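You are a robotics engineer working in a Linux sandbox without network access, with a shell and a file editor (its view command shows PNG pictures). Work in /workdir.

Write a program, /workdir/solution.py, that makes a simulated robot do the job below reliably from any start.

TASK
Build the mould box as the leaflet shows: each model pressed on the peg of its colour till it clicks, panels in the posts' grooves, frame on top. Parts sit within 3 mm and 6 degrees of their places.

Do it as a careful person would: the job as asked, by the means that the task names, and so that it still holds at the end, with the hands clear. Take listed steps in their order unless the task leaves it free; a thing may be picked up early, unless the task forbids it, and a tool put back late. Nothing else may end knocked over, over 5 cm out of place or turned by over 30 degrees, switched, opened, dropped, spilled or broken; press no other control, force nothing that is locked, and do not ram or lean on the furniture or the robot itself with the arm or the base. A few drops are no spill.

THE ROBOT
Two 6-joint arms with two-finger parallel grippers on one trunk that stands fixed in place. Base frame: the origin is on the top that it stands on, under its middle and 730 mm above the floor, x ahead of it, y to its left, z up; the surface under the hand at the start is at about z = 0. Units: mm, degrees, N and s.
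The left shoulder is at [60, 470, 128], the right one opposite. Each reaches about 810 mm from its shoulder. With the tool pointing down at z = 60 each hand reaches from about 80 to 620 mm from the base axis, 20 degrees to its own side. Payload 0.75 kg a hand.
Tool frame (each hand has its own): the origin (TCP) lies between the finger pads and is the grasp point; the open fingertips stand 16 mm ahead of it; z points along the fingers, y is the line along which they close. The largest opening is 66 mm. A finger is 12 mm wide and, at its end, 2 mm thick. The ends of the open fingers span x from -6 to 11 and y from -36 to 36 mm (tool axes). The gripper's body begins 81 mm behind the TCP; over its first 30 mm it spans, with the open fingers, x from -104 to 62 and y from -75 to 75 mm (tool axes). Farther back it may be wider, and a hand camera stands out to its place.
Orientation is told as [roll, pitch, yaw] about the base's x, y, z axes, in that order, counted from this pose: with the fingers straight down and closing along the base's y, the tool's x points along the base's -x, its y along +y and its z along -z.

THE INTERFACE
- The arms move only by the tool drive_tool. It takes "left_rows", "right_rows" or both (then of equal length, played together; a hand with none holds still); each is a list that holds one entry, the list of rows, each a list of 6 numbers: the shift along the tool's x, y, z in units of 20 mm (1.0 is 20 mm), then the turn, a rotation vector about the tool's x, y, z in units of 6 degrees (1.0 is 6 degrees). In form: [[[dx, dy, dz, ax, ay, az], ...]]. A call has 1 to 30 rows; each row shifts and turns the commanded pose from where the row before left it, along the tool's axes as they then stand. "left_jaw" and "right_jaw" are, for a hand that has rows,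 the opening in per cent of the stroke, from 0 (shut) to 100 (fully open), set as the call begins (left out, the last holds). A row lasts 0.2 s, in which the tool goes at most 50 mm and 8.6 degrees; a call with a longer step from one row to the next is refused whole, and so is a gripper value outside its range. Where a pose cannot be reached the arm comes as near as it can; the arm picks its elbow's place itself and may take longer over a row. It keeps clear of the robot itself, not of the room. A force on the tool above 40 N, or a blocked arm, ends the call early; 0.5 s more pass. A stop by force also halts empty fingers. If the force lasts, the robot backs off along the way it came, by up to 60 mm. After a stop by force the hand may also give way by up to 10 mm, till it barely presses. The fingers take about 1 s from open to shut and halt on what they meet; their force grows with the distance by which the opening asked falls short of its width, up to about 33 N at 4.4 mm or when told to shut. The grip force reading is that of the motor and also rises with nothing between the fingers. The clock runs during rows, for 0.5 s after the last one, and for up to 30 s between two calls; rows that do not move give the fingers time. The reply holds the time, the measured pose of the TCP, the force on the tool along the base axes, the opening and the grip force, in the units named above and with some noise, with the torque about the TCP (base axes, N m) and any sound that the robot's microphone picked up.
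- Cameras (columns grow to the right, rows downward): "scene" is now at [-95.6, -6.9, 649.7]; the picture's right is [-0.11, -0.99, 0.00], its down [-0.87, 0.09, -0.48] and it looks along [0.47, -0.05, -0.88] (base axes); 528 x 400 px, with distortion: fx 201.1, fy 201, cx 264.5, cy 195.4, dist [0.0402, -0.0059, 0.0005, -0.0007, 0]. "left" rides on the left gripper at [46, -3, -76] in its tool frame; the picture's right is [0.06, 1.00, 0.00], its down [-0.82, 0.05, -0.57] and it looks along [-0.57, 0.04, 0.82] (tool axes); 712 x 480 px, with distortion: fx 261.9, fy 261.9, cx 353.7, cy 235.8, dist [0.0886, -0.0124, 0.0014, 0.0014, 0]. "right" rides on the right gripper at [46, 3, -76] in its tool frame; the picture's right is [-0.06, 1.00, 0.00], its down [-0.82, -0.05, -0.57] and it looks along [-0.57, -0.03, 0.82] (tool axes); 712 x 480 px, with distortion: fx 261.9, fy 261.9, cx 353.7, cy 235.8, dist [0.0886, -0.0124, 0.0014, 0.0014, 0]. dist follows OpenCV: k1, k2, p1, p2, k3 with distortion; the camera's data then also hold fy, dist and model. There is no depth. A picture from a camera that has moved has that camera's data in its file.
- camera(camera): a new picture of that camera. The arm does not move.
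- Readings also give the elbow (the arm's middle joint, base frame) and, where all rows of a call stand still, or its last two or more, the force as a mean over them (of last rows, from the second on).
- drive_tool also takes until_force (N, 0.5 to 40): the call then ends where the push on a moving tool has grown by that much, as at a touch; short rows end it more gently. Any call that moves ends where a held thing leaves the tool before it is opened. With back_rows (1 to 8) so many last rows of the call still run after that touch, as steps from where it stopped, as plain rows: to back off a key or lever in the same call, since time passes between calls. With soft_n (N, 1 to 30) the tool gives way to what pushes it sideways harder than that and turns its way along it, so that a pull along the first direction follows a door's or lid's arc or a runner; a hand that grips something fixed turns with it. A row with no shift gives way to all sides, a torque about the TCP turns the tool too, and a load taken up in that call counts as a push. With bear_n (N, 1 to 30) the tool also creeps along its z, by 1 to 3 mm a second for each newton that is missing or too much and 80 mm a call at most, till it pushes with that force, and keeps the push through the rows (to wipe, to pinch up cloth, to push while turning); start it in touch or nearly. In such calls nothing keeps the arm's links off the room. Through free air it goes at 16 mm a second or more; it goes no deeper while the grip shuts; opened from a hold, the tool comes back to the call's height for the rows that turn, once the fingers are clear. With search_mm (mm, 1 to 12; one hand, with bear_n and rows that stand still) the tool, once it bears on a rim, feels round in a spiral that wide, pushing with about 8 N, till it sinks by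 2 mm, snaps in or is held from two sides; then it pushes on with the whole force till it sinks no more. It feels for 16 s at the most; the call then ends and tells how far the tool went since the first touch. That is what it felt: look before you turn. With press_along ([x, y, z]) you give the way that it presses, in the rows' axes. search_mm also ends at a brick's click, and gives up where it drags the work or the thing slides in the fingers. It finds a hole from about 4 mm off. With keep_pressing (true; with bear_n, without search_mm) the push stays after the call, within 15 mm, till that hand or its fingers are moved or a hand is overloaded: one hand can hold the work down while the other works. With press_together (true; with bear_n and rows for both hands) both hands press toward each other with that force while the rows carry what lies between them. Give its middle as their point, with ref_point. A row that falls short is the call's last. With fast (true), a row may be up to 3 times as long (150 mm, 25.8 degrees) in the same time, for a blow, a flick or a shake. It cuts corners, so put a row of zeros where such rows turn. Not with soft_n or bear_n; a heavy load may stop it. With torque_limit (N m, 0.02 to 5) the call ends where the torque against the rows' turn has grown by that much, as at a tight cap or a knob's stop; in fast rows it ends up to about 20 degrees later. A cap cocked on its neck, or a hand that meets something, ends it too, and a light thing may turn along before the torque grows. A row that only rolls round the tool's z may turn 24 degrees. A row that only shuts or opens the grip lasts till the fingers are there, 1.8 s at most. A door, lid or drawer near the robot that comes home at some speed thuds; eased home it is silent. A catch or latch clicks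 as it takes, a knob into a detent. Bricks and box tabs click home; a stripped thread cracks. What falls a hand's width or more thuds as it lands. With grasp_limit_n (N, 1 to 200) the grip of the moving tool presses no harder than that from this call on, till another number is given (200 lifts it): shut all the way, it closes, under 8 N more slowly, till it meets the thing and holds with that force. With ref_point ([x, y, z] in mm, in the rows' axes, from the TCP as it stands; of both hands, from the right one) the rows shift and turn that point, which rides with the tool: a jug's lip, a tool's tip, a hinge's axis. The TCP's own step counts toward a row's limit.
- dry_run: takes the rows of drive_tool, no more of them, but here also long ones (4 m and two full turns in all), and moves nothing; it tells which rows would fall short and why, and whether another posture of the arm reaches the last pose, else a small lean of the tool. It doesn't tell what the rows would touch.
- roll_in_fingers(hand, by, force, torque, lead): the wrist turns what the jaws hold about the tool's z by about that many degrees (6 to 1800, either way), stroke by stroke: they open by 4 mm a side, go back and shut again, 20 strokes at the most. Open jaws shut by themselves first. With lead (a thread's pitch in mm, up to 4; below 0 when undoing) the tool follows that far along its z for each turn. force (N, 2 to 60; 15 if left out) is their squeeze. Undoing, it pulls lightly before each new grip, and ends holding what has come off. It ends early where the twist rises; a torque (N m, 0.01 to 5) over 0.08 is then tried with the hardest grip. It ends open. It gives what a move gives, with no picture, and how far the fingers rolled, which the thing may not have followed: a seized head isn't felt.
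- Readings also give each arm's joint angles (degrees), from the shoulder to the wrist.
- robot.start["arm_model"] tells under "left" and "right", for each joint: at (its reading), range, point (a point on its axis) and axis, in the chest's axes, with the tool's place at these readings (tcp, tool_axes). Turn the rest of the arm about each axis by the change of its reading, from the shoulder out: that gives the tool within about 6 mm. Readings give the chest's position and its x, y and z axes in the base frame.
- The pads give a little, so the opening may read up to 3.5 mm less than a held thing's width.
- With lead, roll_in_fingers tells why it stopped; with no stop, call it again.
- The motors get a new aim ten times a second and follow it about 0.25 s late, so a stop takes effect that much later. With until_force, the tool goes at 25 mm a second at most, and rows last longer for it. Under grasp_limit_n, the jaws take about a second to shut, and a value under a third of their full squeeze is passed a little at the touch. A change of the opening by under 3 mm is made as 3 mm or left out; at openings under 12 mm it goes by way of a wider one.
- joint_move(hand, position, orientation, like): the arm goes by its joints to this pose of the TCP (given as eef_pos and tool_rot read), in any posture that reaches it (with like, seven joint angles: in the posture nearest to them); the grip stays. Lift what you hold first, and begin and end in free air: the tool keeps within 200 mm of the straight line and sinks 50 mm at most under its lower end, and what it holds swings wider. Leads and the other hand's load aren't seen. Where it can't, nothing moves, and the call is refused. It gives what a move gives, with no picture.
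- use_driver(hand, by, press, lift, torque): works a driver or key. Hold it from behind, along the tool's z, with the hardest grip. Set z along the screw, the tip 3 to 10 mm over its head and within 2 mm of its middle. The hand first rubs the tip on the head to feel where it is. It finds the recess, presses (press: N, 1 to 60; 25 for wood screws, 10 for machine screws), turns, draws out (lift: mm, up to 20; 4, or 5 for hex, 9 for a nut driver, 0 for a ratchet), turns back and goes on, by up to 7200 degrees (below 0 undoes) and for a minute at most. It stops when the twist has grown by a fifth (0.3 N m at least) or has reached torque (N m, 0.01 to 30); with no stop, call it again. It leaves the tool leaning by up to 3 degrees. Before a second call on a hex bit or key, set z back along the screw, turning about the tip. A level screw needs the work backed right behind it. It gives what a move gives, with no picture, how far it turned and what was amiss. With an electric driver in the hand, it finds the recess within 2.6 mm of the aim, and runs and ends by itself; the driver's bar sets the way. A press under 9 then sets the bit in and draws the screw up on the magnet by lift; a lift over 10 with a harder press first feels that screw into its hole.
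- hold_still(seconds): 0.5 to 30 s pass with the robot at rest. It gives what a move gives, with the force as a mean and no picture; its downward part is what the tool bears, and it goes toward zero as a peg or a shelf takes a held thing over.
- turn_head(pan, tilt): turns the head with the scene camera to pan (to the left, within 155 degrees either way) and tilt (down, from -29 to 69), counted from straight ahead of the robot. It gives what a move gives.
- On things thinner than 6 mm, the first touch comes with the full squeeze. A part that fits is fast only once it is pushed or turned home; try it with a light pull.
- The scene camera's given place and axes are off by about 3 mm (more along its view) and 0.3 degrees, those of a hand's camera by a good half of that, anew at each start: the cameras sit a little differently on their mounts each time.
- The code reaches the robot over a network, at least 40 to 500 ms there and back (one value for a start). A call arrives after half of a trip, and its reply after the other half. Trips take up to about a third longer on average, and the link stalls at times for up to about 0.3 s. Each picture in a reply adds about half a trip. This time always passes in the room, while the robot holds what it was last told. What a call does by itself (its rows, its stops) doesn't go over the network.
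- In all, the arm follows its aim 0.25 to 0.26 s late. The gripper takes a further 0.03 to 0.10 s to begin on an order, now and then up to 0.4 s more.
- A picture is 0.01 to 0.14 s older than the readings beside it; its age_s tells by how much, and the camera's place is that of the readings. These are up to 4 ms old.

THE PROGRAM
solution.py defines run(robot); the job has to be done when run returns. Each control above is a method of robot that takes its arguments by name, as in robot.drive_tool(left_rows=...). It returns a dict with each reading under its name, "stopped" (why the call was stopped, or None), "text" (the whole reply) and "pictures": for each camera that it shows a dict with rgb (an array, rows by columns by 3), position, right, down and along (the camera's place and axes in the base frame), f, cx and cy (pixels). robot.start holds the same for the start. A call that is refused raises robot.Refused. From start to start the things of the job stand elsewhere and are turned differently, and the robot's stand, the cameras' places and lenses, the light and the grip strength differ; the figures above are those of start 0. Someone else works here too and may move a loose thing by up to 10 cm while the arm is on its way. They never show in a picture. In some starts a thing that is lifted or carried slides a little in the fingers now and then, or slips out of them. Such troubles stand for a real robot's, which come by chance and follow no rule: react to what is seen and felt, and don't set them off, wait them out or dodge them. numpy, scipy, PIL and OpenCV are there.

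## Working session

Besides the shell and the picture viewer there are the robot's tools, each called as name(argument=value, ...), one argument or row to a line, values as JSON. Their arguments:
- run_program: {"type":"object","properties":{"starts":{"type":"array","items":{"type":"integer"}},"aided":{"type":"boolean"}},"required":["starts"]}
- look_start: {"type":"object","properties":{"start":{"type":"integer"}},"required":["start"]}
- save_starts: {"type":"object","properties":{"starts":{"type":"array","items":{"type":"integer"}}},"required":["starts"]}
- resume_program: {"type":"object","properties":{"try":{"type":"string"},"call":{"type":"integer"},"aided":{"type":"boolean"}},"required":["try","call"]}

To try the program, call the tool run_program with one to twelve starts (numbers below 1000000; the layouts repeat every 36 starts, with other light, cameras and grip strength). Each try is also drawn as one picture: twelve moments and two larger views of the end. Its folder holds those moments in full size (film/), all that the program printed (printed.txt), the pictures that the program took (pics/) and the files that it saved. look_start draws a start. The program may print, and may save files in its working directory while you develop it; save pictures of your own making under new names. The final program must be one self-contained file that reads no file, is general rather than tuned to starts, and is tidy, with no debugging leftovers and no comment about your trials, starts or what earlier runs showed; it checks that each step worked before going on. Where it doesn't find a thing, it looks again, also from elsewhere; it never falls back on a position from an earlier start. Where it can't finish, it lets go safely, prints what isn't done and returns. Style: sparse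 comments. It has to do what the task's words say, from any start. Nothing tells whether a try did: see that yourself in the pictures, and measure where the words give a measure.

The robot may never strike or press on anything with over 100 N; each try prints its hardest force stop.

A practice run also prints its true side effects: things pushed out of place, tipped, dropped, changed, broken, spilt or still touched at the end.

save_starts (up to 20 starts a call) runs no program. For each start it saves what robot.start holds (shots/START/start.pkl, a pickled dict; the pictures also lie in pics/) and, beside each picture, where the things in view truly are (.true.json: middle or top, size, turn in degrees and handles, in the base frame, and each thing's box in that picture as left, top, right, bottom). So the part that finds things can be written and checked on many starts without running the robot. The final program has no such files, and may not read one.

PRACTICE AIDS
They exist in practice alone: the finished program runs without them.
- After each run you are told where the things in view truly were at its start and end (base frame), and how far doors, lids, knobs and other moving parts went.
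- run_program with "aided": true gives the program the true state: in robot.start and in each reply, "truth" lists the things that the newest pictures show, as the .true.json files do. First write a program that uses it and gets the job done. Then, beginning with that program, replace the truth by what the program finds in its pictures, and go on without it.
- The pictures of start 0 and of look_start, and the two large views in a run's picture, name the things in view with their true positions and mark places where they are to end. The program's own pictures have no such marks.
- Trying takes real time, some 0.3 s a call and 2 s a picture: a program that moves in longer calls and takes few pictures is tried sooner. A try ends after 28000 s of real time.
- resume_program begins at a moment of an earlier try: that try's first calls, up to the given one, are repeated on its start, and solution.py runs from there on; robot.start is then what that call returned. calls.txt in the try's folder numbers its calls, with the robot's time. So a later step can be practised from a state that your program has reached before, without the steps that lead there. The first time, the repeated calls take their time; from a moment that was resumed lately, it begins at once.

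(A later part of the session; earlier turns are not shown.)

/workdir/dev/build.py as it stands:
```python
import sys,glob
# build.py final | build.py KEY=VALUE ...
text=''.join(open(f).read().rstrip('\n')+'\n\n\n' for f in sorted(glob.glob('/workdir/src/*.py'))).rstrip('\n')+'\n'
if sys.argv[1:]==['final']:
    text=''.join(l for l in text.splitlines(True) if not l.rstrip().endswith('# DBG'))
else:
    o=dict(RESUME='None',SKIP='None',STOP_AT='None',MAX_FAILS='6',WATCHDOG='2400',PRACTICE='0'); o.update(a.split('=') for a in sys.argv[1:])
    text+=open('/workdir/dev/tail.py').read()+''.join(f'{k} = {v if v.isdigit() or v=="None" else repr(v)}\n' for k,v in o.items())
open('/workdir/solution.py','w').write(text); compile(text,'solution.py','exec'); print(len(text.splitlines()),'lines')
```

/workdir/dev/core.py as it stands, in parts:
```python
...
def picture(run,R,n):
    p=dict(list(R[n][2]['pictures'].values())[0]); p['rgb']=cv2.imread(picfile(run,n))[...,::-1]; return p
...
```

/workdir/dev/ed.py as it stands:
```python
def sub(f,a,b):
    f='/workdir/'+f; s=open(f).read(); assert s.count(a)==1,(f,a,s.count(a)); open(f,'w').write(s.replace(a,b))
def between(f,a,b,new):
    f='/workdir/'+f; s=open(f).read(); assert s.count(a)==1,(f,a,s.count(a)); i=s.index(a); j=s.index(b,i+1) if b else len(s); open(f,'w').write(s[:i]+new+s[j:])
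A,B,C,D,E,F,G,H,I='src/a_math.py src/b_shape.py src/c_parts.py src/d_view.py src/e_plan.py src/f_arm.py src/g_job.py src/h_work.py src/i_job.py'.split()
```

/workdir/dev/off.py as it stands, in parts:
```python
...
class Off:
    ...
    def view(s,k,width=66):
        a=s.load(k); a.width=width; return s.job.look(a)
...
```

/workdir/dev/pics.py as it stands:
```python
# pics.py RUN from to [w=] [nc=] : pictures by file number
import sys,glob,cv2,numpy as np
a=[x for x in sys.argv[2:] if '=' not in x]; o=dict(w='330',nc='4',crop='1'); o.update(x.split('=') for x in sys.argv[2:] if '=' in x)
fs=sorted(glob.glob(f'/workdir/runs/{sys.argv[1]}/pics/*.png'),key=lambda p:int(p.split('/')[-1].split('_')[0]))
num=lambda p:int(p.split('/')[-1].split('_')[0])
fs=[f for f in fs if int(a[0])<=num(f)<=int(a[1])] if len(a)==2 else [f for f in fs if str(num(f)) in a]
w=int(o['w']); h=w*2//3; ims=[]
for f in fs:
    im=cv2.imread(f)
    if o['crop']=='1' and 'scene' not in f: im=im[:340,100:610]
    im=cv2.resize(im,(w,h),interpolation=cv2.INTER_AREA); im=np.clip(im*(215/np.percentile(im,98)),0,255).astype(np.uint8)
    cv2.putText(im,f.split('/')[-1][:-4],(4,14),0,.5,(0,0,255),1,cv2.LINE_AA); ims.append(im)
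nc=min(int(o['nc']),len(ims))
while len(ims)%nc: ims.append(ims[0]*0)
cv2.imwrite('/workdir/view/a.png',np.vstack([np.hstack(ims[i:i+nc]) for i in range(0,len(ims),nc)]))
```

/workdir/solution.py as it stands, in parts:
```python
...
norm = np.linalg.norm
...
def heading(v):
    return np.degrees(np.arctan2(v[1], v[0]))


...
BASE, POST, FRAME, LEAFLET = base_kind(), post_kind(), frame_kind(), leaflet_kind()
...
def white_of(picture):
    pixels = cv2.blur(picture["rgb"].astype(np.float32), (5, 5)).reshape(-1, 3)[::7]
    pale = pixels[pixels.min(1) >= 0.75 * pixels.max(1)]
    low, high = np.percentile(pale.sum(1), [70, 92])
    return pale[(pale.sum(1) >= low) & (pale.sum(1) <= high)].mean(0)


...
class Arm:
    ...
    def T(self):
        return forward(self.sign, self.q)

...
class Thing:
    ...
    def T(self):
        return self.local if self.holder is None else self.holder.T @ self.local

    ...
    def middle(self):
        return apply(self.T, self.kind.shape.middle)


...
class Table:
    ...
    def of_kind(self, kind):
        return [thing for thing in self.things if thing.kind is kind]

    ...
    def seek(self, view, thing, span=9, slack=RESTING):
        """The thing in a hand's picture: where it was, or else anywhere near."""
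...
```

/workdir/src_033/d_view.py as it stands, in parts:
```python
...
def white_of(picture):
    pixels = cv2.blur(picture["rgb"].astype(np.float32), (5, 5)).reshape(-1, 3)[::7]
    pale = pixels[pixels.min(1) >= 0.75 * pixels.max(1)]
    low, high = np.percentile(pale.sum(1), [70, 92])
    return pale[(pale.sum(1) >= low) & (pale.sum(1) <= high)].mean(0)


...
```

View /workdir/view/b.png

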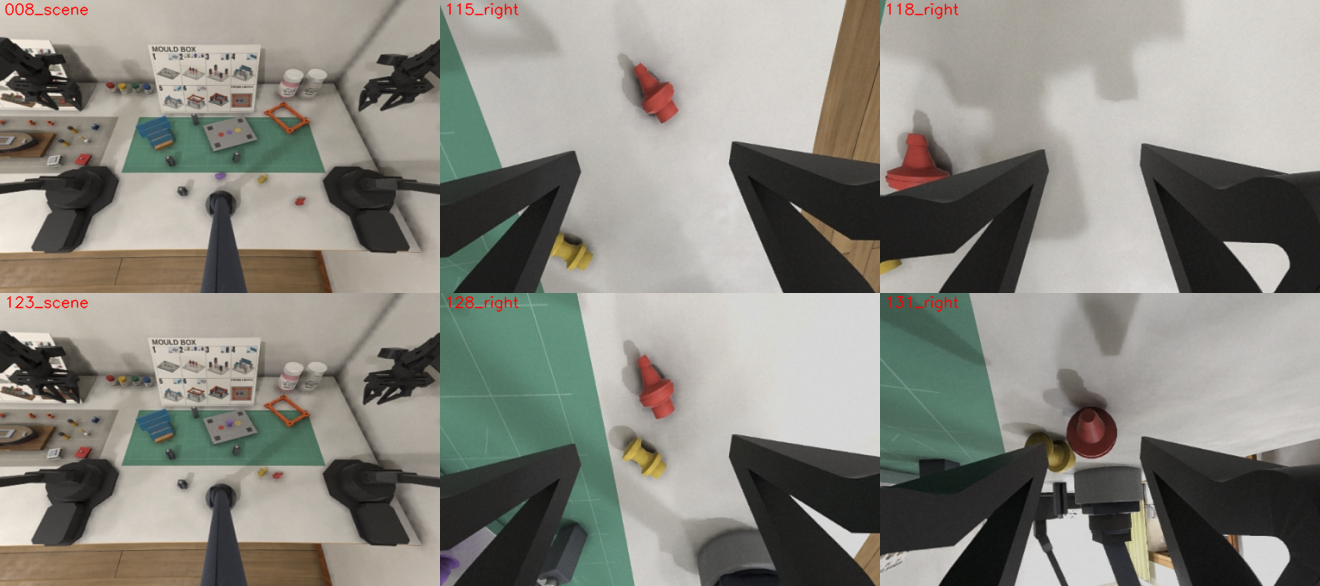

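View /workdir/view/a.png

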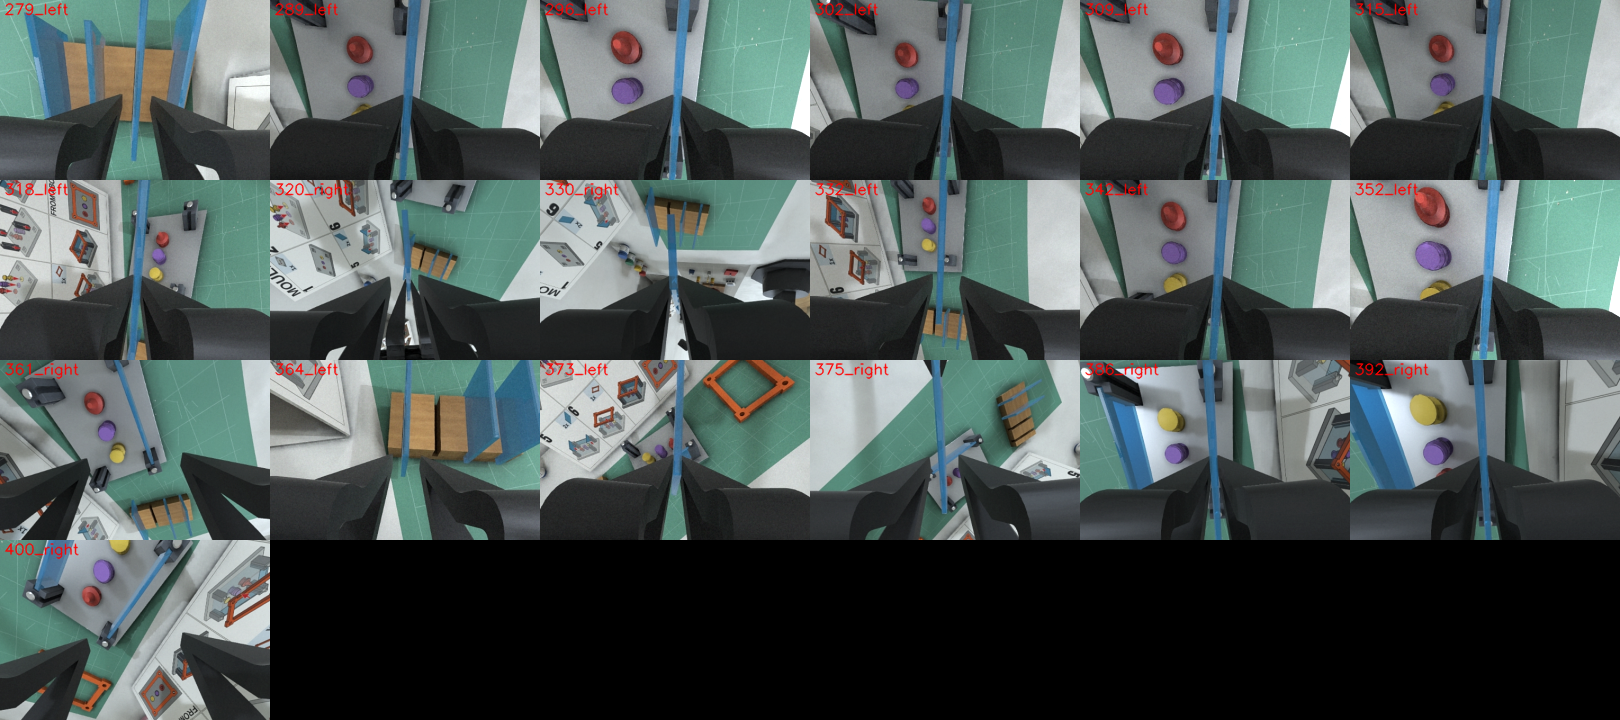

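run_program(
  starts=[177,178,179,180,183,185,188,191,193,199,203,208],
)

```text
start 177: the program ran to its end; ended at 1116 s after 419 calls; force stops 0; side effects: none; picture: runs/034_start177/film.png
truly, at the start (base frame, mm): mould base middle [275.0, -52.0, 12.0], turned -178.0 degrees; corner post middle [354.0, 89.0, 36.0], turned -158.0 degrees; corner post middle [410.0, -112.0, 36.0], turned -164.0 degrees; corner post middle [171.0, 126.0, 36.0], turned 169.0 degrees; corner post middle [62.0, 240.0, 36.0], turned 80.0 degrees; short side panel middle [208.0, 269.0, 34.0], turned -107.0 degrees; short side panel middle [242.0, 258.0, 34.0], turned -107.0 degrees; long side panel middle [277.0, 248.0, 34.0], turned -107.0 degrees; long side panel middle [311.0, 238.0, 34.0], turned -107.0 degrees; tie frame middle [352.0, -233.0, 6.0], turned -90.0 degrees; model buoy middle [120.0, -276.0, 13.0], turned -34.0 degrees; model cask middle [113.0, -158.0, 11.0], turned -174.0 degrees; model capstan middle [305.0, -414.0, 12.0], turned -170.0 degrees; mould box leaflet middle [560.0, -39.0, 133.0], turned -93.0 degrees; slotted block middle [260.0, 253.0, 11.0], turned -107.0 degrees; silicone tub middle [600.0, -320.0, 65.0], turned -90.0 degrees
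truly, at the end (base frame, mm): mould base middle [274.0, -51.0, 12.0], turned -178.0 degrees; corner post middle [347.0, -98.0, 42.0], turned -88.0 degrees; corner post middle [207.0, -104.0, 42.0], turned -178.0 degrees; corner post middle [343.0, 1.0, 42.0], turned 2.0 degrees; corner post middle [203.0, -4.0, 42.0], turned 92.0 degrees; short side panel middle [345.0, -49.0, 42.0], turned 92.0 degrees; short side panel middle [205.0, -54.0, 42.0], turned -88.0 degrees; long side panel middle [273.0, -1.0, 42.0], turned -178.0 degrees; long side panel middle [277.0, -101.0, 42.0], turned -178.0 degrees; tie frame middle [274.0, -51.0, 74.0], turned -178.0 degrees; model buoy middle [312.0, -49.0, 36.0], turned 158.0 degrees; model cask middle [274.0, -51.0, 34.0], turned -178.0 degrees; model capstan middle [236.0, -52.0, 34.0], turned 155.0 degrees; lamp mast middle [285.0, 540.0, 27.0], turned -90.0 degrees; anchor windlass middle [365.0, 535.0, 12.0], turned -104.0 degrees; wheelhouse roof middle [195.0, 525.0, 9.0], turned -100.0 degrees
The mould box is built.

start 178: the program ran to its end; ended at 1056 s after 397 calls; force stops 0; side effects: none; picture: runs/034_start178/film.png
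truly, at the start (base frame, mm): mould base middle [344.0, -109.0, 12.0], turned -178.0 degrees; corner post middle [284.0, 94.0, 36.0], turned 141.0 degrees; corner post middle [167.0, -55.0, 36.0], turned -107.0 degrees; corner post middle [126.0, 60.0, 36.0], turned 174.0 degrees; corner post middle [317.0, 48.0, 36.0], turned -1.0 degrees; short side panel middle [198.0, 191.0, 34.0], turned -84.0 degrees; short side panel middle [233.0, 195.0, 34.0], turned -84.0 degrees; long side panel middle [269.0, 199.0, 34.0], turned -84.0 degrees; long side panel middle [305.0, 203.0, 34.0], turned -84.0 degrees; tie frame middle [274.0, -301.0, 6.0], turned -160.0 degrees; model buoy middle [52.0, -234.0, 13.0], turned 67.0 degrees; model cask middle [249.0, -461.0, 11.0], turned -13.0 degrees; model capstan middle [217.0, 17.0, 12.0], turned 1.0 degrees; slotted block middle [251.0, 197.0, 11.0], turned -84.0 degrees; mould box leaflet middle [561.0, -77.0, 133.0], turned -92.0 degrees; model paint pot middle [612.0, 306.0, 24.0], turned -78.0 degrees
truly, at the end (base frame, mm): mould base middle [344.0, -109.0, 12.0], turned -178.0 degrees; corner post middle [272.0, -62.0, 42.0], turned 92.0 degrees; corner post middle [415.0, -157.0, 42.0], turned -88.0 degrees; corner post middle [275.0, -161.0, 42.0], turned -178.0 degrees; corner post middle [412.0, -57.0, 42.0], turned 1.0 degrees; short side panel middle [413.0, -107.0, 42.0], turned -88.0 degrees; short side panel middle [273.0, -111.0, 42.0], turned -88.0 degrees; long side panel middle [345.0, -159.0, 42.0], turned -179.0 degrees; long side panel middle [341.0, -59.0, 42.0], turned -178.0 degrees; tie frame middle [343.0, -109.0, 74.0], turned -178.0 degrees; model buoy middle [382.0, -108.0, 36.0],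 turned -161.0 degrees; model cask middle [344.0, -109.0, 34.0], turned 158.0 degrees; model capstan middle [306.0, -110.0, 34.0], turned -158.0 degrees; lamp mast middle [285.0, 490.0, 27.0], turned -90.0 degrees; tug funnel middle [270.0, 565.0, 20.0], turned -90.0 degrees; tug funnel middle [340.0, 560.0, 20.0], turned -90.0 degrees
the post isn't where it seemed to be
The mould box is built.

start 179: the program ran to its end; ended at 1001 s after 399 calls; force stops 0; side effects: none; picture: runs/034_start179/film.png
truly, at the start (base frame, mm): mould base middle [187.0, -86.0, 12.0], turned -66.0 degrees; corner post middle [134.0, 195.0, 36.0], turned -91.0 degrees; corner post middle [327.0, 285.0, 36.0], turned -140.0 degrees; corner post middle [420.0, 275.0, 36.0], turned 9.0 degrees; corner post middle [421.0, 59.0, 36.0], turned 167.0 degrees; short side panel middle [337.0, 179.0, 34.0], turned -92.0 degrees; short side panel middle [373.0, 178.0, 34.0], turned -92.0 degrees; long side panel middle [409.0, 177.0, 34.0], turned -92.0 degrees; long side panel middle [445.0, 176.0, 34.0], turned -92.0 degrees; tie frame middle [372.0, -337.0, 6.0], turned -67.0 degrees; model buoy middle [180.0, -413.0, 13.0], turned -70.0 degrees; model cask middle [218.0, -326.0, 11.0], turned -53.0 degrees; model capstan middle [345.0, 0.0, 12.0], turned -26.0 degrees; slotted block middle [391.0, 177.0, 11.0], turned -92.0 degrees; mould box leaflet middle [594.0, 14.0, 133.0], turned -86.0 degrees; model paint pot middle [662.0, 306.0, 24.0], turned -78.0 degrees
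truly, at the end (base frame, mm): mould base middle [188.0, -85.0, 12.0], turned -66.0 degrees; corner post middle [262.0, -128.0, 42.0], turned -65.0 degrees; corner post middle [113.0, -42.0, 42.0], turned 114.0 degrees; corner post middle [204.0, -1.0, 42.0], turned 25.0 degrees; corner post middle [171.0, -170.0, 42.0], turned -155.0 degrees; short side panel middle [159.0, -22.0, 42.0], turned 25.0 degrees; short side panel middle [216.0, -149.0, 42.0], turned 24.0 degrees; long side panel middle [233.0, -64.0, 42.0], turned 115.0 degrees; long side panel middle [142.0, -106.0, 42.0], turned -66.0 degrees; tie frame middle [187.0, -85.0, 74.0], turned 115.0 degrees; model buoy middle [172.0, -50.0, 36.0], turned 96.0 degrees; model cask middle [188.0, -85.0, 34.0], turned -64.0 degrees; model capstan middle [203.0, -120.0, 34.0], turned -36.0 degrees; lamp mast middle [335.0, 490.0, 27.0], turned -90.0 degrees; tug funnel middle [320.0, 565.0, 20.0], turned -90.0 degrees; wheelhouse roof middle [245.0, 475.0, 9.0], turned -100.0 degrees
The mould box is built.

start 180: the program ran to its end; ended at 1030 s after 365 calls; force stops 0; side effects: none; picture: runs/034_start180/film.png
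truly, at the start (base frame, mm): mould base middle [295.0, -51.0, 12.0], turned -107.0 degrees; corner post middle [411.0, 218.0, 36.0], turned -131.0 degrees; corner post middle [103.0, 114.0, 36.0], turned 111.0 degrees; corner post middle [209.0, 325.0, 36.0], turned -107.0 degrees; corner post middle [428.0, 334.0, 36.0], turned -104.0 degrees; short side panel middle [246.0, 246.0, 34.0], turned -115.0 degrees; short side panel middle [278.0, 231.0, 34.0], turned -115.0 degrees; long side panel middle [311.0, 216.0, 34.0], turned -115.0 degrees; long side panel middle [344.0, 201.0, 34.0], turned -115.0 degrees; tie frame middle [349.0, -316.0, 6.0], turned -82.0 degrees; model buoy middle [185.0, -221.0, 13.0], turned 40.0 degrees; model cask middle [149.0, 61.0, 11.0], turned 116.0 degrees; model capstan middle [175.0, -289.0, 12.0], turned -34.0 degrees; slotted block middle [295.0, 224.0, 11.0], turned -115.0 degrees; mould box leaflet middle [555.0, 44.0, 133.0], turned -91.0 degrees; silicone tub middle [600.0, -320.0, 65.0], turned -90.0 degrees
truly, at the end (base frame, mm): mould base middle [294.0, -51.0, 12.0], turned -107.0 degrees; corner post middle [226.0, -103.0, 42.0], turned 163.0 degrees; corner post middle [322.0, -132.0, 42.0], turned -107.0 degrees; corner post middle [363.0, 2.0, 42.0], turned -17.0 degrees; corner post middle [267.0, 31.0, 42.0], turned 73.0 degrees; short side panel middle [315.0, 16.0, 42.0], turned 163.0 degrees; short side panel middle [274.0, -117.0, 42.0], turned -17.0 degrees; long side panel middle [247.0, -36.0, 42.0], turned 73.0 degrees; long side panel middle [343.0, -65.0, 42.0], turned -107.0 degrees; tie frame middle [295.0, -51.0, 74.0], turned 73.0 degrees; model buoy middle [305.0, -15.0, 36.0], turned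 151.0 degrees; model cask middle [294.0, -51.0, 34.0], turned -95.0 degrees; model capstan middle [284.0, -87.0, 34.0], turned -62.0 degrees; lamp mast middle [285.0, 540.0, 27.0], turned -90.0 degrees; anchor windlass middle [365.0, 535.0, 12.0], turned -104.0 degrees; tug funnel middle [340.0, 610.0, 20.0], turned -90.0 degrees
The mould box is built.

start 183: the program ran to its end; ended at 1075 s after 385 calls; force stops 0; side effects: none; picture: runs/034_start183/film.png
truly, at the start (base frame, mm): mould base middle [326.0, -18.0, 12.0], turned -15.0 degrees; corner post middle [223.0, 230.0, 36.0], turned 134.0 degrees; corner post middle [165.0, -78.0, 36.0], turned 128.0 degrees; corner post middle [150.0, 213.0, 36.0], turned 68.0 degrees; corner post middle [264.0, 293.0, 36.0], turned -28.0 degrees; short side panel middle [302.0, 186.0, 34.0], turned -73.0 degrees; short side panel middle [337.0, 197.0, 34.0], turned -73.0 degrees; long side panel middle [371.0, 208.0, 34.0], turned -73.0 degrees; long side panel middle [405.0, 218.0, 34.0], turned -73.0 degrees; tie frame middle [408.0, -266.0, 6.0], turned -105.0 degrees; model buoy middle [126.0, -183.0, 13.0], turned 117.0 degrees; model cask middle [156.0, -376.0, 11.0], turned 123.0 degrees; model capstan middle [284.0, -275.0, 12.0], turned 91.0 degrees; slotted block middle [354.0, 202.0, 11.0], turned -73.0 degrees; mould box leaflet middle [617.0, 0.0, 133.0], turned -89.0 degrees; silicone tub middle [650.0, -370.0, 65.0], turned -90.0 degrees
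truly, at the end (base frame, mm): mould base middle [326.0, -18.0, 12.0], turned -15.0 degrees; corner post middle [245.0, -48.0, 42.0], turned 165.0 degrees; corner post middle [381.0, -84.0, 42.0], turned -105.0 degrees; corner post middle [407.0, 13.0, 42.0], turned -15.0 degrees; corner post middle [271.0, 49.0, 42.0], turned 75.0 degrees; short side panel middle [394.0, -36.0, 42.0], turned -105.0 degrees; short side panel middle [258.0, 0.0, 42.0], turned -105.0 degrees; long side panel middle [312.0, -66.0, 42.0], turned -15.0 degrees; long side panel middle [338.0, 31.0, 42.0], turned -15.0 degrees; tie frame middle [326.0, -17.0, 74.0], turned -15.0 degrees; model buoy middle [289.0, -8.0, 36.0], turned 126.0 degrees; model cask middle [326.0, -18.0, 34.0], turned 179.0 degrees; model capstan middle [362.0, -28.0, 34.0], turned -46.0 degrees; lamp mast middle [335.0, 490.0, 27.0], turned -90.0 degrees; wheelhouse roof middle [245.0, 475.0, 9.0], turned -100.0 degrees; tug funnel middle [320.0, 565.0, 20.0], turned -90.0 degrees
The mould box is built.

start 185: the program ran to its end; ended at 1063 s after 391 calls; force stops 0; side effects: none; picture: runs/034_start185/film.png
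truly, at the start (base frame, mm): mould base middle [208.0, -80.0, 12.0], turned 73.0 degrees; corner post middle [239.0, 69.0, 36.0], turned 168.0 degrees; corner post middle [27.0, 82.0, 36.0], turned 84.0 degrees; corner post middle [250.0, 321.0, 36.0], turned -59.0 degrees; corner post middle [168.0, 91.0, 36.0], turned -79.0 degrees; short side panel middle [269.0, 172.0, 34.0], turned -90.0 degrees; short side panel middle [305.0, 172.0, 34.0], turned -90.0 degrees; long side panel middle [341.0, 172.0, 34.0], turned -90.0 degrees; long side panel middle [377.0, 172.0, 34.0], turned -90.0 degrees; tie frame middle [291.0, -425.0, 6.0], turned 151.0 degrees; model buoy middle [366.0, -269.0, 13.0], turned 33.0 degrees; model cask middle [145.0, -274.0, 11.0], turned 60.0 degrees; model capstan middle [295.0, -238.0, 12.0], turned -77.0 degrees; slotted block middle [323.0, 172.0, 11.0], turned -90.0 degrees; silicone tub middle [600.0, -420.0, 65.0], turned -90.0 degrees; mould box leaflet middle [549.0, -58.0, 133.0], turned -93.0 degrees
truly, at the end (base frame, mm): mould base middle [208.0, -80.0, 12.0], turned 73.0 degrees; corner post middle [235.0, -162.0, 42.0], turned -108.0 degrees; corner post middle [139.0, -133.0, 42.0], turned 163.0 degrees; corner post middle [180.0, 2.0, 42.0], turned 73.0 degrees; corner post middle [276.0, -28.0, 42.0], turned -17.0 degrees; short side panel middle [229.0, -13.0, 42.0], turned 163.0 degrees; long side panel middle [255.0, -95.0, 42.0], turned 73.0 degrees; long side panel middle [160.0, -66.0, 42.0], turned 73.0 degrees; tie frame middle [207.0, -80.0, 74.0], turned -107.0 degrees; model buoy middle [197.0, -117.0, 36.0], turned -178.0 degrees; model cask middle [208.0, -80.0, 34.0], turned 156.0 degrees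; model capstan middle [219.0, -44.0, 34.0], turned 13.0 degrees; tug funnel middle [340.0, 510.0, 20.0], turned -90.0 degrees; tug funnel middle [270.0, 515.0, 20.0], turned -90.0 degrees; lamp mast middle [285.0, 440.0, 27.0], turned -90.0 degrees; anchor windlass middle [365.0, 435.0, 12.0], turned -104.0 degrees
The mould box is built.

start 188: the program ran to its end; ended at 1428 s after 377 calls; force stops 0; side effects: none; picture: runs/034_start188/film.png
truly, at the start (base frame, mm): mould base middle [341.0, -43.0, 12.0], turned -168.0 degrees; corner post middle [212.0, -219.0, 36.0], turned -86.0 degrees; corner post middle [251.0, 90.0, 36.0], turned 32.0 degrees; corner post middle [90.0, 236.0, 36.0], turned 5.0 degrees; corner post middle [302.0, 114.0, 36.0], turned -13.0 degrees; short side panel middle [224.0, 237.0, 34.0], turned -80.0 degrees; short side panel middle [260.0, 243.0, 34.0], turned -80.0 degrees; long side panel middle [295.0, 249.0, 34.0], turned -80.0 degrees; long side panel middle [331.0, 255.0, 34.0], turned -80.0 degrees; tie frame middle [345.0, -251.0, 6.0], turned 95.0 degrees; model buoy middle [88.0, -260.0, 13.0], turned -103.0 degrees; model cask middle [159.0, -185.0, 11.0], turned 25.0 degrees; model capstan middle [162.0, 68.0, 12.0], turned -175.0 degrees; mould box leaflet middle [569.0, -10.0, 133.0], turned -90.0 degrees; slotted block middle [278.0, 246.0, 11.0], turned -80.0 degrees; silicone tub middle [600.0, -320.0, 65.0], turned -90.0 degrees
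truly, at the end (base frame, mm): mould base middle [341.0, -43.0, 12.0], turned -168.0 degrees; corner post middle [262.0, -9.0, 42.0], turned 102.0 degrees; corner post middle [251.0, 90.0, 36.0], turned 32.0 degrees; corner post middle [90.0, 236.0, 36.0], turned 5.0 degrees; corner post middle [302.0, 114.0, 36.0], turned -13.0 degrees; short side panel middle [224.0, 237.0, 34.0], turned -80.0 degrees; short side panel middle [260.0, 243.0, 34.0], turned -80.0 degrees; long side panel middle [295.0, 249.0, 34.0], turned -80.0 degrees; long side panel middle [331.0, 255.0, 34.0], turned -80.0 degrees; tie frame middle [345.0, -251.0, 6.0], turned 95.0 degrees; model buoy middle [378.0, -35.0, 36.0], turned 167.0 degrees; model cask middle [341.0, -43.0, 34.0], turned 150.0 degrees; model capstan middle [304.0, -51.0, 34.0], turned -42.0 degrees; lamp mast middle [285.0, 540.0, 27.0], turned -90.0 degrees; anchor windlass middle [365.0, 535.0, 12.0], turned -104.0 degrees; wheelhouse roof middle [195.0, 525.0, 9.0], turned -100.0 degrees
the capstan won't go into its place as it is held
the post isn't where it seemed to be
the post isn't where it seemed to be
the post isn't where it seemed to be
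the post isn't where it seemed to be
the post doesn't lie as it did
the post isn't where it seemed to be
no way to bring the post to its place
no way to bring the post to its place
the post isn't where it seemed to be
no way to bring the post to its place
no way to bring the post to its place
the post isn't where it seemed to be
the post doesn't lie as it did
the post isn't where it was
the post isn't where it was
the post doesn't lie as it did
no way to bring the post to its place
the post isn't where it seemed to be
the post doesn't lie as it did
the post doesn't lie as it did
no way to bring the post to its place
the post doesn't lie as it did
the post doesn't lie as it did
the post doesn't lie as it did
Not done: post, long panel, short panel, frame

start 191: the program ran to its end; ended at 893 s after 354 calls; force stops 0; side effects: none; picture: runs/034_start191/film.png
truly, at the start (base frame, mm): mould base middle [387.0, 50.0, 12.0], turned 7.0 degrees; corner post middle [319.0, -97.0, 36.0], turned 32.0 degrees; corner post middle [144.0, -104.0, 36.0], turned 74.0 degrees; corner post middle [42.0, 132.0, 36.0], turned 105.0 degrees; corner post middle [123.0, 285.0, 36.0], turned 99.0 degrees; short side panel middle [219.0, 236.0, 34.0], turned -63.0 degrees; short side panel middle [251.0, 253.0, 34.0], turned -63.0 degrees; long side panel middle [283.0, 269.0, 34.0], turned -63.0 degrees; long side panel middle [315.0, 285.0, 34.0], turned -63.0 degrees; tie frame middle [373.0, -292.0, 6.0], turned -111.0 degrees; model buoy middle [416.0, -103.0, 13.0], turned -86.0 degrees; model cask middle [315.0, -162.0, 11.0], turned 180.0 degrees; model capstan middle [214.0, 53.0, 12.0], turned -51.0 degrees; slotted block middle [267.0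, 261.0, 11.0], turned -63.0 degrees; mould box leaflet middle [616.0, 0.0, 133.0], turned -89.0 degrees; lamp mast middle [335.0, 540.0, 27.0], turned -90.0 degrees
truly, at the end (base frame, mm): mould base middle [385.0, 48.0, 12.0], turned 7.0 degrees; corner post middle [460.0, 6.0, 42.0], turned -83.0 degrees; corner post middle [321.0, -10.0, 42.0], turned -173.0 degrees; corner post middle [449.0, 106.0, 42.0], turned 7.0 degrees; corner post middle [310.0, 89.0, 42.0], turned 97.0 degrees; short side panel middle [455.0, 56.0, 42.0], turned -83.0 degrees; short side panel middle [315.0, 39.0, 42.0], turned 97.0 degrees; long side panel middle [390.0, -2.0, 42.0], turned 6.0 degrees; long side panel middle [379.0, 97.0, 42.0], turned 7.0 degrees; tie frame middle [385.0, 48.0, 74.0], turned -173.0 degrees; model buoy middle [348.0, 43.0, 36.0], turned -158.0 degrees; model cask middle [385.0, 48.0, 34.0], turned -159.0 degrees; model capstan middle [423.0, 52.0, 34.0], turned -171.0 degrees; lamp mast middle [335.0, 540.0, 27.0], turned -90.0 degrees; wheelhouse roof middle [245.0, 525.0, 9.0], turned -100.0 degrees; tug funnel middle [320.0, 615.0, 20.0], turned -90.0 degrees
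The mould box is built.

start 193: the program ran to its end; ended at 1474 s after 487 calls; force stops 0; side effects: none; picture: runs/034_start193/film.png
truly, at the start (base frame, mm): mould base middle [201.0, 39.0, 12.0], turned -117.0 degrees; corner post middle [399.0, 7.0, 36.0], turned 124.0 degrees; corner post middle [442.0, 251.0, 36.0], turned -162.0 degrees; corner post middle [394.0, 349.0, 36.0], turned -43.0 degrees; corner post middle [427.0, 156.0, 36.0], turned 50.0 degrees; short side panel middle [270.0, 229.0, 34.0], turned -83.0 degrees; short side panel middle [305.0, 233.0, 34.0], turned -83.0 degrees; long side panel middle [341.0, 237.0, 34.0], turned -83.0 degrees; long side panel middle [377.0, 241.0, 34.0], turned -83.0 degrees; tie frame middle [275.0, -210.0, 6.0], turned 92.0 degrees; model buoy middle [139.0, -243.0, 13.0], turned -154.0 degrees; model cask middle [414.0, -251.0, 11.0], turned 155.0 degrees; model capstan middle [88.0, -309.0, 12.0], turned -12.0 degrees; slotted block middle [323.0, 235.0, 11.0], turned -83.0 degrees; mould box leaflet middle [578.0, -19.0, 133.0], turned -94.0 degrees; silicone tub middle [650.0, -320.0, 65.0], turned -90.0 degrees
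truly, at the end (base frame, mm): mould base middle [201.0, 38.0, 12.0], turned -117.0 degrees; corner post middle [215.0, -47.0, 42.0], turned -117.0 degrees; corner post middle [125.0, -2.0, 42.0], turned 153.0 degrees; corner post middle [188.0, 123.0, 42.0], turned 63.0 degrees; corner post middle [278.0, 78.0, 42.0], turned -27.0 degrees; short side panel middle [170.0, -25.0, 42.0], turned 153.0 degrees; short side panel middle [233.0, 100.0, 42.0], turned 153.0 degrees; long side panel middle [156.0, 61.0, 42.0], turned 63.0 degrees; long side panel middle [246.0, 16.0, 42.0], turned -116.0 degrees; tie frame middle [202.0, 38.0, 74.0], turned -117.0 degrees; model buoy middle [218.0, 72.0, 36.0], turned -143.0 degrees; model cask middle [201.0, 38.0, 34.0], turned -49.0 degrees; model capstan middle [184.0, 4.0, 34.0], turned -116.0 degrees; lamp mast middle [335.0, 540.0, 27.0], turned -90.0 degrees; wheelhouse roof middle [245.0, 525.0, 9.0], turned -100.0 degrees; anchor windlass middle [415.0, 535.0, 12.0], turned -104.0 degrees
the buoy doesn't lie as it did
the capstan slipped out of the fingers
the capstan won't go into its place as it is held
the post doesn't lie as it did
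the long panel doesn't lie as it did
The mould box is built.

start 199: the program ran to its end; ended at 1103 s after 426 calls; force stops 0; side effects: none; picture: runs/034_start199/film.png
truly, at the start (base frame, mm): mould base middle [375.0, -16.0, 12.0], turned -137.0 degrees; corner post middle [258.0, 356.0, 36.0], turned 61.0 degrees; corner post middle [117.0, 191.0, 36.0], turned 148.0 degrees; corner post middle [483.0, 225.0, 36.0], turned 25.0 degrees; corner post middle [106.0, 306.0, 36.0], turned -118.0 degrees; short side panel middle [275.0, 194.0, 34.0], turned -83.0 degrees; short side panel middle [310.0, 198.0, 34.0], turned -83.0 degrees; long side panel middle [346.0, 202.0, 34.0], turned -83.0 degrees; long side panel middle [382.0, 206.0, 34.0], turned -83.0 degrees; tie frame middle [403.0, -309.0, 6.0], turned 84.0 degrees; model buoy middle [208.0, -63.0, 13.0], turned -8.0 degrees; model cask middle [113.0, -52.0, 11.0], turned 48.0 degrees; model capstan middle [117.0, -256.0, 12.0], turned 15.0 degrees; slotted block middle [328.0, 200.0, 11.0], turned -83.0 degrees; mould box leaflet middle [620.0, -29.0, 133.0], turned -91.0 degrees; silicone tub middle [650.0, -320.0, 65.0], turned -90.0 degrees
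truly, at the end (base frame, mm): mould base middle [373.0, -15.0, 12.0], turned -138.0 degrees; corner post middle [392.0, 69.0, 42.0], turned 42.0 degrees; corner post middle [354.0, -98.0, 42.0], turned -138.0 degrees; corner post middle [459.0, -5.0, 42.0], turned -48.0 degrees; corner post middle [287.0, -24.0, 42.0], turned 132.0 degrees; short side panel middle [321.0, -61.0, 42.0], turned -48.0 degrees; short side panel middle [425.0, 32.0, 42.0], turned 132.0 degrees; long side panel middle [407.0, -52.0, 42.0], turned -138.0 degrees; long side panel middle [340.0, 23.0, 42.0], turned -139.0 degrees; tie frame middle [373.0, -15.0, 74.0], turned -138.0 degrees; model buoy middle [401.0, 11.0, 36.0], turned 31.0 degrees; model cask middle [373.0, -15.0, 34.0], turned 179.0 degrees; model capstan middle [345.0, -40.0, 34.0], turned 178.0 degrees; lamp mast middle [335.0, 540.0, 27.0], turned -90.0 degrees; wheelhouse roof middle [245.0, 525.0, 9.0], turned -100.0 degrees; tug funnel middle [320.0, 615.0, 20.0], turned -90.0 degrees
the buoy won't go into its place as it is held
The mould box is built.

start 203: the program ran to its end; ended at 867 s after 332 calls; force stops 0; side effects: none; picture: runs/034_start203/film.png
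truly, at the start (base frame, mm): mould base middle [180.0, 30.0, 12.0], turned -92.0 degrees; corner post middle [186.0, 217.0, 36.0], turned 59.0 degrees; corner post middle [363.0, 16.0, 36.0], turned 2.0 degrees; corner post middle [66.0, 217.0, 36.0], turned -167.0 degrees; corner post middle [181.0, 371.0, 36.0], turned 125.0 degrees; short side panel middle [289.0, 202.0, 34.0], turned -62.0 degrees; short side panel middle [321.0, 218.0, 34.0], turned -62.0 degrees; long side panel middle [353.0, 235.0, 34.0], turned -62.0 degrees; long side panel middle [385.0, 252.0, 34.0], turned -62.0 degrees; tie frame middle [292.0, -319.0, 6.0], turned 7.0 degrees; model buoy middle [370.0, -47.0, 13.0], turned -59.0 degrees; model cask middle [115.0, -176.0, 11.0], turned 82.0 degrees; model capstan middle [262.0, -217.0, 12.0], turned -171.0 degrees; slotted block middle [337.0, 227.0, 11.0], turned -62.0 degrees; mould box leaflet middle [553.0, -45.0, 133.0], turned -89.0 degrees; silicone tub middle [600.0, -320.0, 65.0], turned -90.0 degrees
truly, at the end (base frame, mm): mould base middle [179.0, 29.0, 12.0], turned -92.0 degrees; corner post middle [127.0, -39.0, 42.0], turned 178.0 degrees; corner post middle [228.0, -42.0, 42.0], turned -91.0 degrees; corner post middle [231.0, 98.0, 42.0], turned -1.0 degrees; corner post middle [131.0, 101.0, 42.0], turned 88.0 degrees; short side panel middle [178.0, -41.0, 42.0], turned -1.0 degrees; short side panel middle [181.0, 99.0, 42.0], turned 178.0 degrees; long side panel middle [229.0, 28.0, 42.0], turned -92.0 degrees; long side panel middle [129.0, 30.0, 42.0], turned -92.0 degrees; tie frame middle [180.0, 29.0, 74.0], turned 88.0 degrees; model buoy middle [181.0, 67.0, 36.0], turned -109.0 degrees; model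 cask middle [179.0, 29.0, 34.0], turned -2.0 degrees; model capstan middle [178.0, -9.0, 34.0], turned -47.0 degrees; lamp mast middle [285.0, 540.0, 27.0], turned -90.0 degrees; anchor windlass middle [365.0, 535.0, 12.0], turned -104.0 degrees; tug funnel middle [340.0, 610.0, 20.0], turned -90.0 degrees
The mould box is built.

start 208: the program ran to its end; ended at 1047 s after 391 calls; force stops 0; side effects: none; picture: runs/034_start208/film.png
truly, at the start (base frame, mm): mould base middle [219.0, 17.0, 12.0], turned 137.0 degrees; corner post middle [284.0, 435.0, 36.0], turned -71.0 degrees; corner post middle [191.0, 243.0, 36.0], turned -75.0 degrees; corner post middle [61.0, 310.0, 36.0], turned -178.0 degrees; corner post middle [159.0, 287.0, 36.0], turned 150.0 degrees; short side panel middle [295.0, 233.0, 34.0], turned -99.0 degrees; short side panel middle [330.0, 227.0, 34.0], turned -99.0 degrees; long side panel middle [366.0, 222.0, 34.0], turned -99.0 degrees; long side panel middle [402.0, 217.0, 34.0], turned -99.0 degrees; tie frame middle [261.0, -357.0, 6.0], turned -166.0 degrees; model buoy middle [398.0, -115.0, 13.0], turned -141.0 degrees; model cask middle [333.0, -183.0, 11.0], turned 76.0 degrees; model capstan middle [107.0, -213.0, 12.0], turned 129.0 degrees; slotted block middle [348.0, 225.0, 11.0], turned -99.0 degrees; mould box leaflet middle [560.0, 56.0, 133.0], turned -90.0 degrees; silicone tub middle [600.0, -320.0, 65.0], turned -90.0 degrees
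truly, at the end (base frame, mm): mould base middle [219.0, 17.0, 12.0], turned 137.0 degrees; corner post middle [305.0, 6.0, 42.0], turned -43.0 degrees; corner post middle [236.0, -68.0, 42.0], turned -133.0 degrees; corner post middle [202.0, 101.0, 42.0], turned 47.0 degrees; corner post middle [133.0, 28.0, 42.0], turned 137.0 degrees; short side panel middle [270.0, -31.0, 42.0], turned -133.0 degrees; short side panel middle [167.0, 65.0, 42.0], turned -133.0 degrees; long side panel middle [254.0, 53.0, 42.0], turned -43.0 degrees; long side panel middle [185.0, -20.0, 42.0], turned 137.0 degrees; tie frame middle [220.0, 17.0, 74.0], turned -43.0 degrees; model buoy middle [247.0, -9.0, 36.0], turned -30.0 degrees; model cask middle [219.0, 17.0, 34.0], turned -150.0 degrees; model capstan middle [191.0, 43.0, 34.0], turned -26.0 degrees; lamp mast middle [285.0, 540.0, 27.0], turned -90.0 degrees; anchor windlass middle [365.0, 535.0, 12.0], turned -104.0 degrees; tug funnel middle [340.0, 610.0, 20.0], turned -90.0 degrees
The mould box is built.
```

```bash
cd /workdir; ls runs/034_start188/pics | grep png | tr '\n' ' ' | sed 's/.png//g'; echo; python3 dev/pics.py 034_start188 8 60 w=300 nc=5; cp view/a.png view/b.png; python3 dev/pics.py 034_start188 175 300 w=270 nc=6; cat dev/off.py | tail -n +14; ls shots | tr '\n' ' '
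```

```text
000_left 000_right 000_scene 008_scene 011_right 015_right 019_right 022_right 026_right 029_right 032_right 036_left 040_left 043_left 047_left 050_left 053_left 055_left 059_right 063_right 074_right 076_right 087_right 090_right 093_right 101_right 107_right 110_right 118_right 120_right 133_right 146_right 150_right 155_left 166_left 168_left 171_left 178_left 183_right 190_right 197_right 200_right 210_right 212_right 222_right 226_left 229_left 232_scene 234_left 236_left 239_scene 242_right 245_right 249_scene 251_left 253_left 256_scene 258_right 260_right 264_right 268_right 270_right 280_right 282_right 292_right 296_left 298_left 301_scene 304_right 307_right 310_right 313_left 315_left 319_scene 321_right 323_right 326_right 328_right 333_left 338_scene 340_right 342_right 344_right 348_right 350_right 352_right 357_scene 360_right 362_right 364_right 368_scene 371_right 373_right 376_right 379_right 382_right 384_right 387_scene 389_right 391_right 394_right 398_right 401_right 404_right 406_right 409_right 411_right 415_right 418_right 421_right 423_right 426_right 
        s.load(min(k for k,f in s.files.items() if k and 'scene' in f)); j.survey()
        if os.path.exists(cache):
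            for a,(o,m) in zip(j.arms,pickle.load(open(cache,'rb'))): a.offsets,a.mount=o,m
            return
        for a,kind in zip(j.arms,(FRAME,RACK)):
            ks=iter(sorted(k for k,f in s.files.items() if k and a.side in f))
            j.travel=lambda *x,**k:s.load(next(ks)); j.use=lambda sign:None
            j.calibrate(a,[j.base,j.the(kind)][::a.sign]); print(a.side,a.offsets)
        pickle.dump([(a.offsets,a.mount) for a in j.arms],open(cache,'wb'))
    def load(s,k):
        f=s.files[k]; s.pic=json.load(open(f[:-3]+'json')); s.pic['rgb']=cv2.imread(f)[...,::-1]
        for a in s.job.arms:
            if a.side in f: a.reading=inverse(a.sign,camera_pose(s.pic)@inv(s.told[a.side])); return a
    def view(s,k,width=66):
        a=s.load(k); a.width=width; return s.job.look(a)
def overlay(o,view,thing,T,txt,z=2,h=70):
    uv=view.edges(thing.kind.shape,T,[thing])[1]; im=dots(canvas(o.pic['rgb'],z,215/np.percentile(o.pic['rgb'],98)),uv,z,r=.8)
    im=crop(im,view.project(apply(T,thing.kind.shape.middle)),h,z); cv2.putText(im,txt,(4,16),0,.5,(0,0,255),1,cv2.LINE_AA); return im
0 1 10 108 11 111 12 13 14 15 16 17 18 19 2 20 21 22 23 24 25 26 27 28 29 3 30 31 32 33 34 35 4 5 6 7 8 9 
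```

save_starts(
  starts=[188],
)

```text
shots/188: start.pkl, pics/000_scene.true.json, pics/000_right.true.json, pics/000_left.true.json
```

View /workdir/view/a.png

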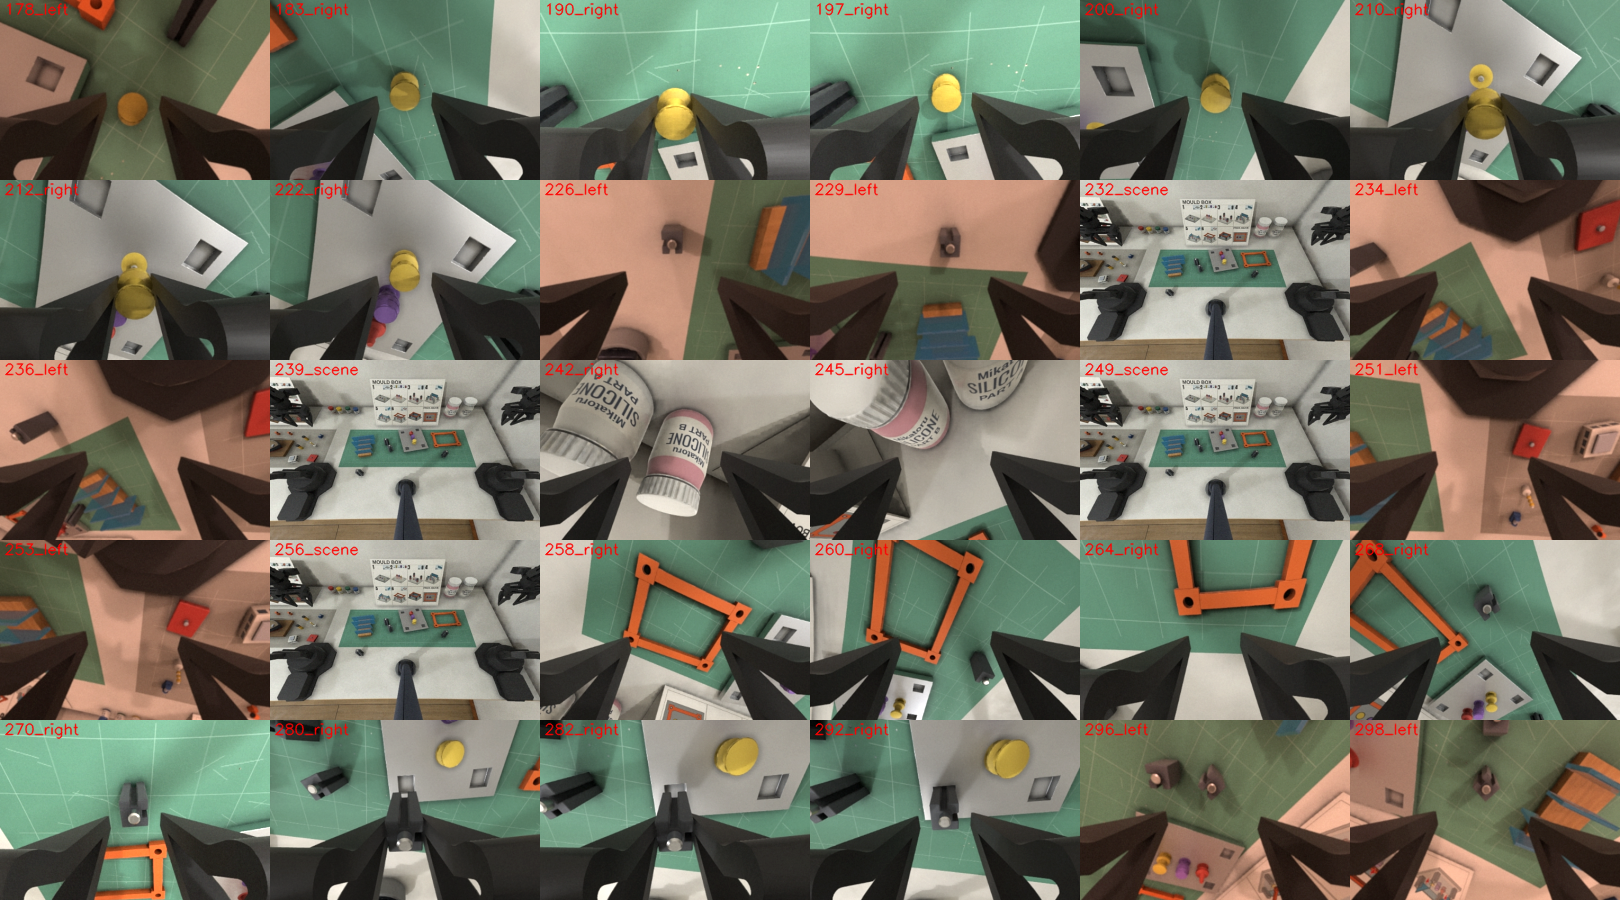

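```bash
cd /workdir/dev; cat > tw.py <<'EOF'
from core import *
def white2(picture):
    pixels = cv2.blur(picture["rgb"].astype(np.float32), (5, 5)).reshape(-1, 3)[::7]
    cast = np.percentile(pixels, 97, axis=0)
    even = pixels / cast
    pale = pixels[even.min(1) >= 0.75 * even.max(1)]
    low, high = np.percentile(pale.sum(1), [70, 92])
    return pale[(pale.sum(1) >= low) & (pale.sum(1) <= high)].mean(0)
rows=[]; seen=set()
for f in sorted(glob.glob('/workdir/runs/0[23]*_start*/pics/000_*.png')+glob.glob('/workdir/shots/*/pics/000_*.png')):
    key=(f.split('/pics')[0].split('start')[-1].split('/')[-1],os.path.basename(f))
    if key in seen: continue
    seen.add(key)
    p={'rgb':cv2.imread(f)[...,::-1]}
    px=cv2.blur(p["rgb"].astype(np.float32), (5, 5)).reshape(-1, 3)[::7]
    a,b=white_of(p),white2(p); br=px.sum(1)>np.percentile(px.sum(1),80)
    rows.append((abs(np.log(a/b)).max(),key,a,b,((px.min(1)>=.75*px.max(1))[br]).mean()))
rows.sort(key=lambda r:-r[0]); print(len(rows))
for r in rows[:14]: print(round(r[0],3),r[1],r[2].round(),r[3].round(),round(r[4],2))
print(np.percentile([r[0] for r in rows],[50,90,95]))
print(sorted((round(float(r[3].min()/r[3].max()),2),r[1]) for r in rows)[:8])
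print(sorted((round(float(r[4]),2),r[1]) for r in rows)[:8])
EOF
python3 tw.py
```

```text
339
0.806 ('188', '000_left.png') [92. 99. 89.] [205. 153. 127.] 0.0
0.097 ('57', '000_scene.png') [204. 179. 154.] [187. 164. 140.] 0.62
0.016 ('120', '000_right.png') [180. 166. 146.] [177. 163. 144.] 1.0
0.016 ('20', '000_scene.png') [145. 137. 112.] [143. 134. 111.] 1.0
0.013 ('208', '000_scene.png') [152. 140. 122.] [150. 138. 121.] 1.0
0.01 ('154', '000_right.png') [202. 186. 167.] [204. 188. 168.] 1.0
0.009 ('111', '000_scene.png') [156. 142. 124.] [155. 141. 123.] 0.99
0.009 ('19', '000_left.png') [169. 155. 137.] [168. 154. 136.] 1.0
0.007 ('16', '000_right.png') [201. 189. 166.] [200. 188. 165.] 1.0
0.006 ('123', '000_left.png') [163. 151. 132.] [162. 150. 131.] 1.0
0.004 ('193', '000_scene.png') [166. 156. 140.] [165. 155. 139.] 0.99
0.004 ('69', '000_scene.png') [171. 161. 143.] [170. 160. 143.] 1.0
0.004 ('123', '000_right.png') [159. 151. 133.] [159. 150. 133.] 1.0
0.004 ('16', '000_scene.png') [169. 159. 140.] [169. 159. 139.] 1.0
[0. 0. 0.]
[(0.62, ('188', '000_left.png')), (0.75, ('57', '000_scene.png')), (0.78, ('20', '000_scene.png')), (0.8, ('111', '000_scene.png')), (0.81, ('120', '000_right.png')), (0.81, ('123', '000_left.png')), (0.81, ('19', '000_left.png')), (0.81, ('208', '000_scene.png'))]
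[(0.0, ('188', '000_left.png')), (0.62, ('57', '000_scene.png')), (0.99, ('111', '000_scene.png')), (0.99, ('193', '000_scene.png')), (0.99, ('21', '000_left.png')), (0.99, ('34', '000_right.png')), (1.0, ('0', '000_left.png')), (1.0, ('0', '000_right.png'))]
```

```bash
cd /workdir/dev; python3 - <<'EOF'
from ed import *
sub(D,'''    pale = pixels[pixels.min(1) >= 0.75 * pixels.max(1)]
''','''    even = pixels / np.percentile(pixels, 97, axis=0)
    pale = pixels[even.min(1) >= 0.75 * even.max(1)]
''')
EOF
cat > t188.py <<'EOF'
from off import *
o=Off('034',188); j=o.job
print([(t.kind.name,t.middle[:2].round()) for t in j.things if t.kind is POST])
for k,p in ((226,(90,236)),(229,(90,236)),(296,(302,114)),(298,(302,114))):
    t=min(j.of_kind(POST),key=lambda t:norm(t.middle[:2]-p))
    try: f=j.seek(o.view(k),t); print(k,round(f.share,2),round(f.length),f.T[:3,3].round(1),round(heading(f.T[:3,0])))
    except Lost as e: print(k,e)
EOF
cd ..; python3 dev/build.py final; python3 dev/lint.py; diff src_033/final.txt solution.py; cd dev; timeout 100 python3 t188.py
```

```text
1998 lines
unused top: ['run']
unused attrs set()
500c500,501
<     pale = pixels[pixels.min(1) >= 0.75 * pixels.max(1)]
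---
>     even = pixels / np.percentile(pixels, 97, axis=0)
>     pale = pixels[even.min(1) >= 0.75 * even.max(1)]
right [-1.25 -0.09  0.19  0.67  0.4  -3.56]
left [ 0.81  0.65 -0.66 -2.55 -0.47 -1.8 ]
[('post', array([ 97., 229.])), ('post', array([253.,  85.])), ('post', array([ 217., -221.])), ('post', array([307., 112.]))]
226 0.7 414 [ 95.7 236.1  -0.1] -176
229 0.65 470 [ 95.7 236.3  -0.1] -176
296 0.6 493 [307.3 116.   -0.1] 167
298 0.6 532 [307.6 115.1  -0.3] 166
```

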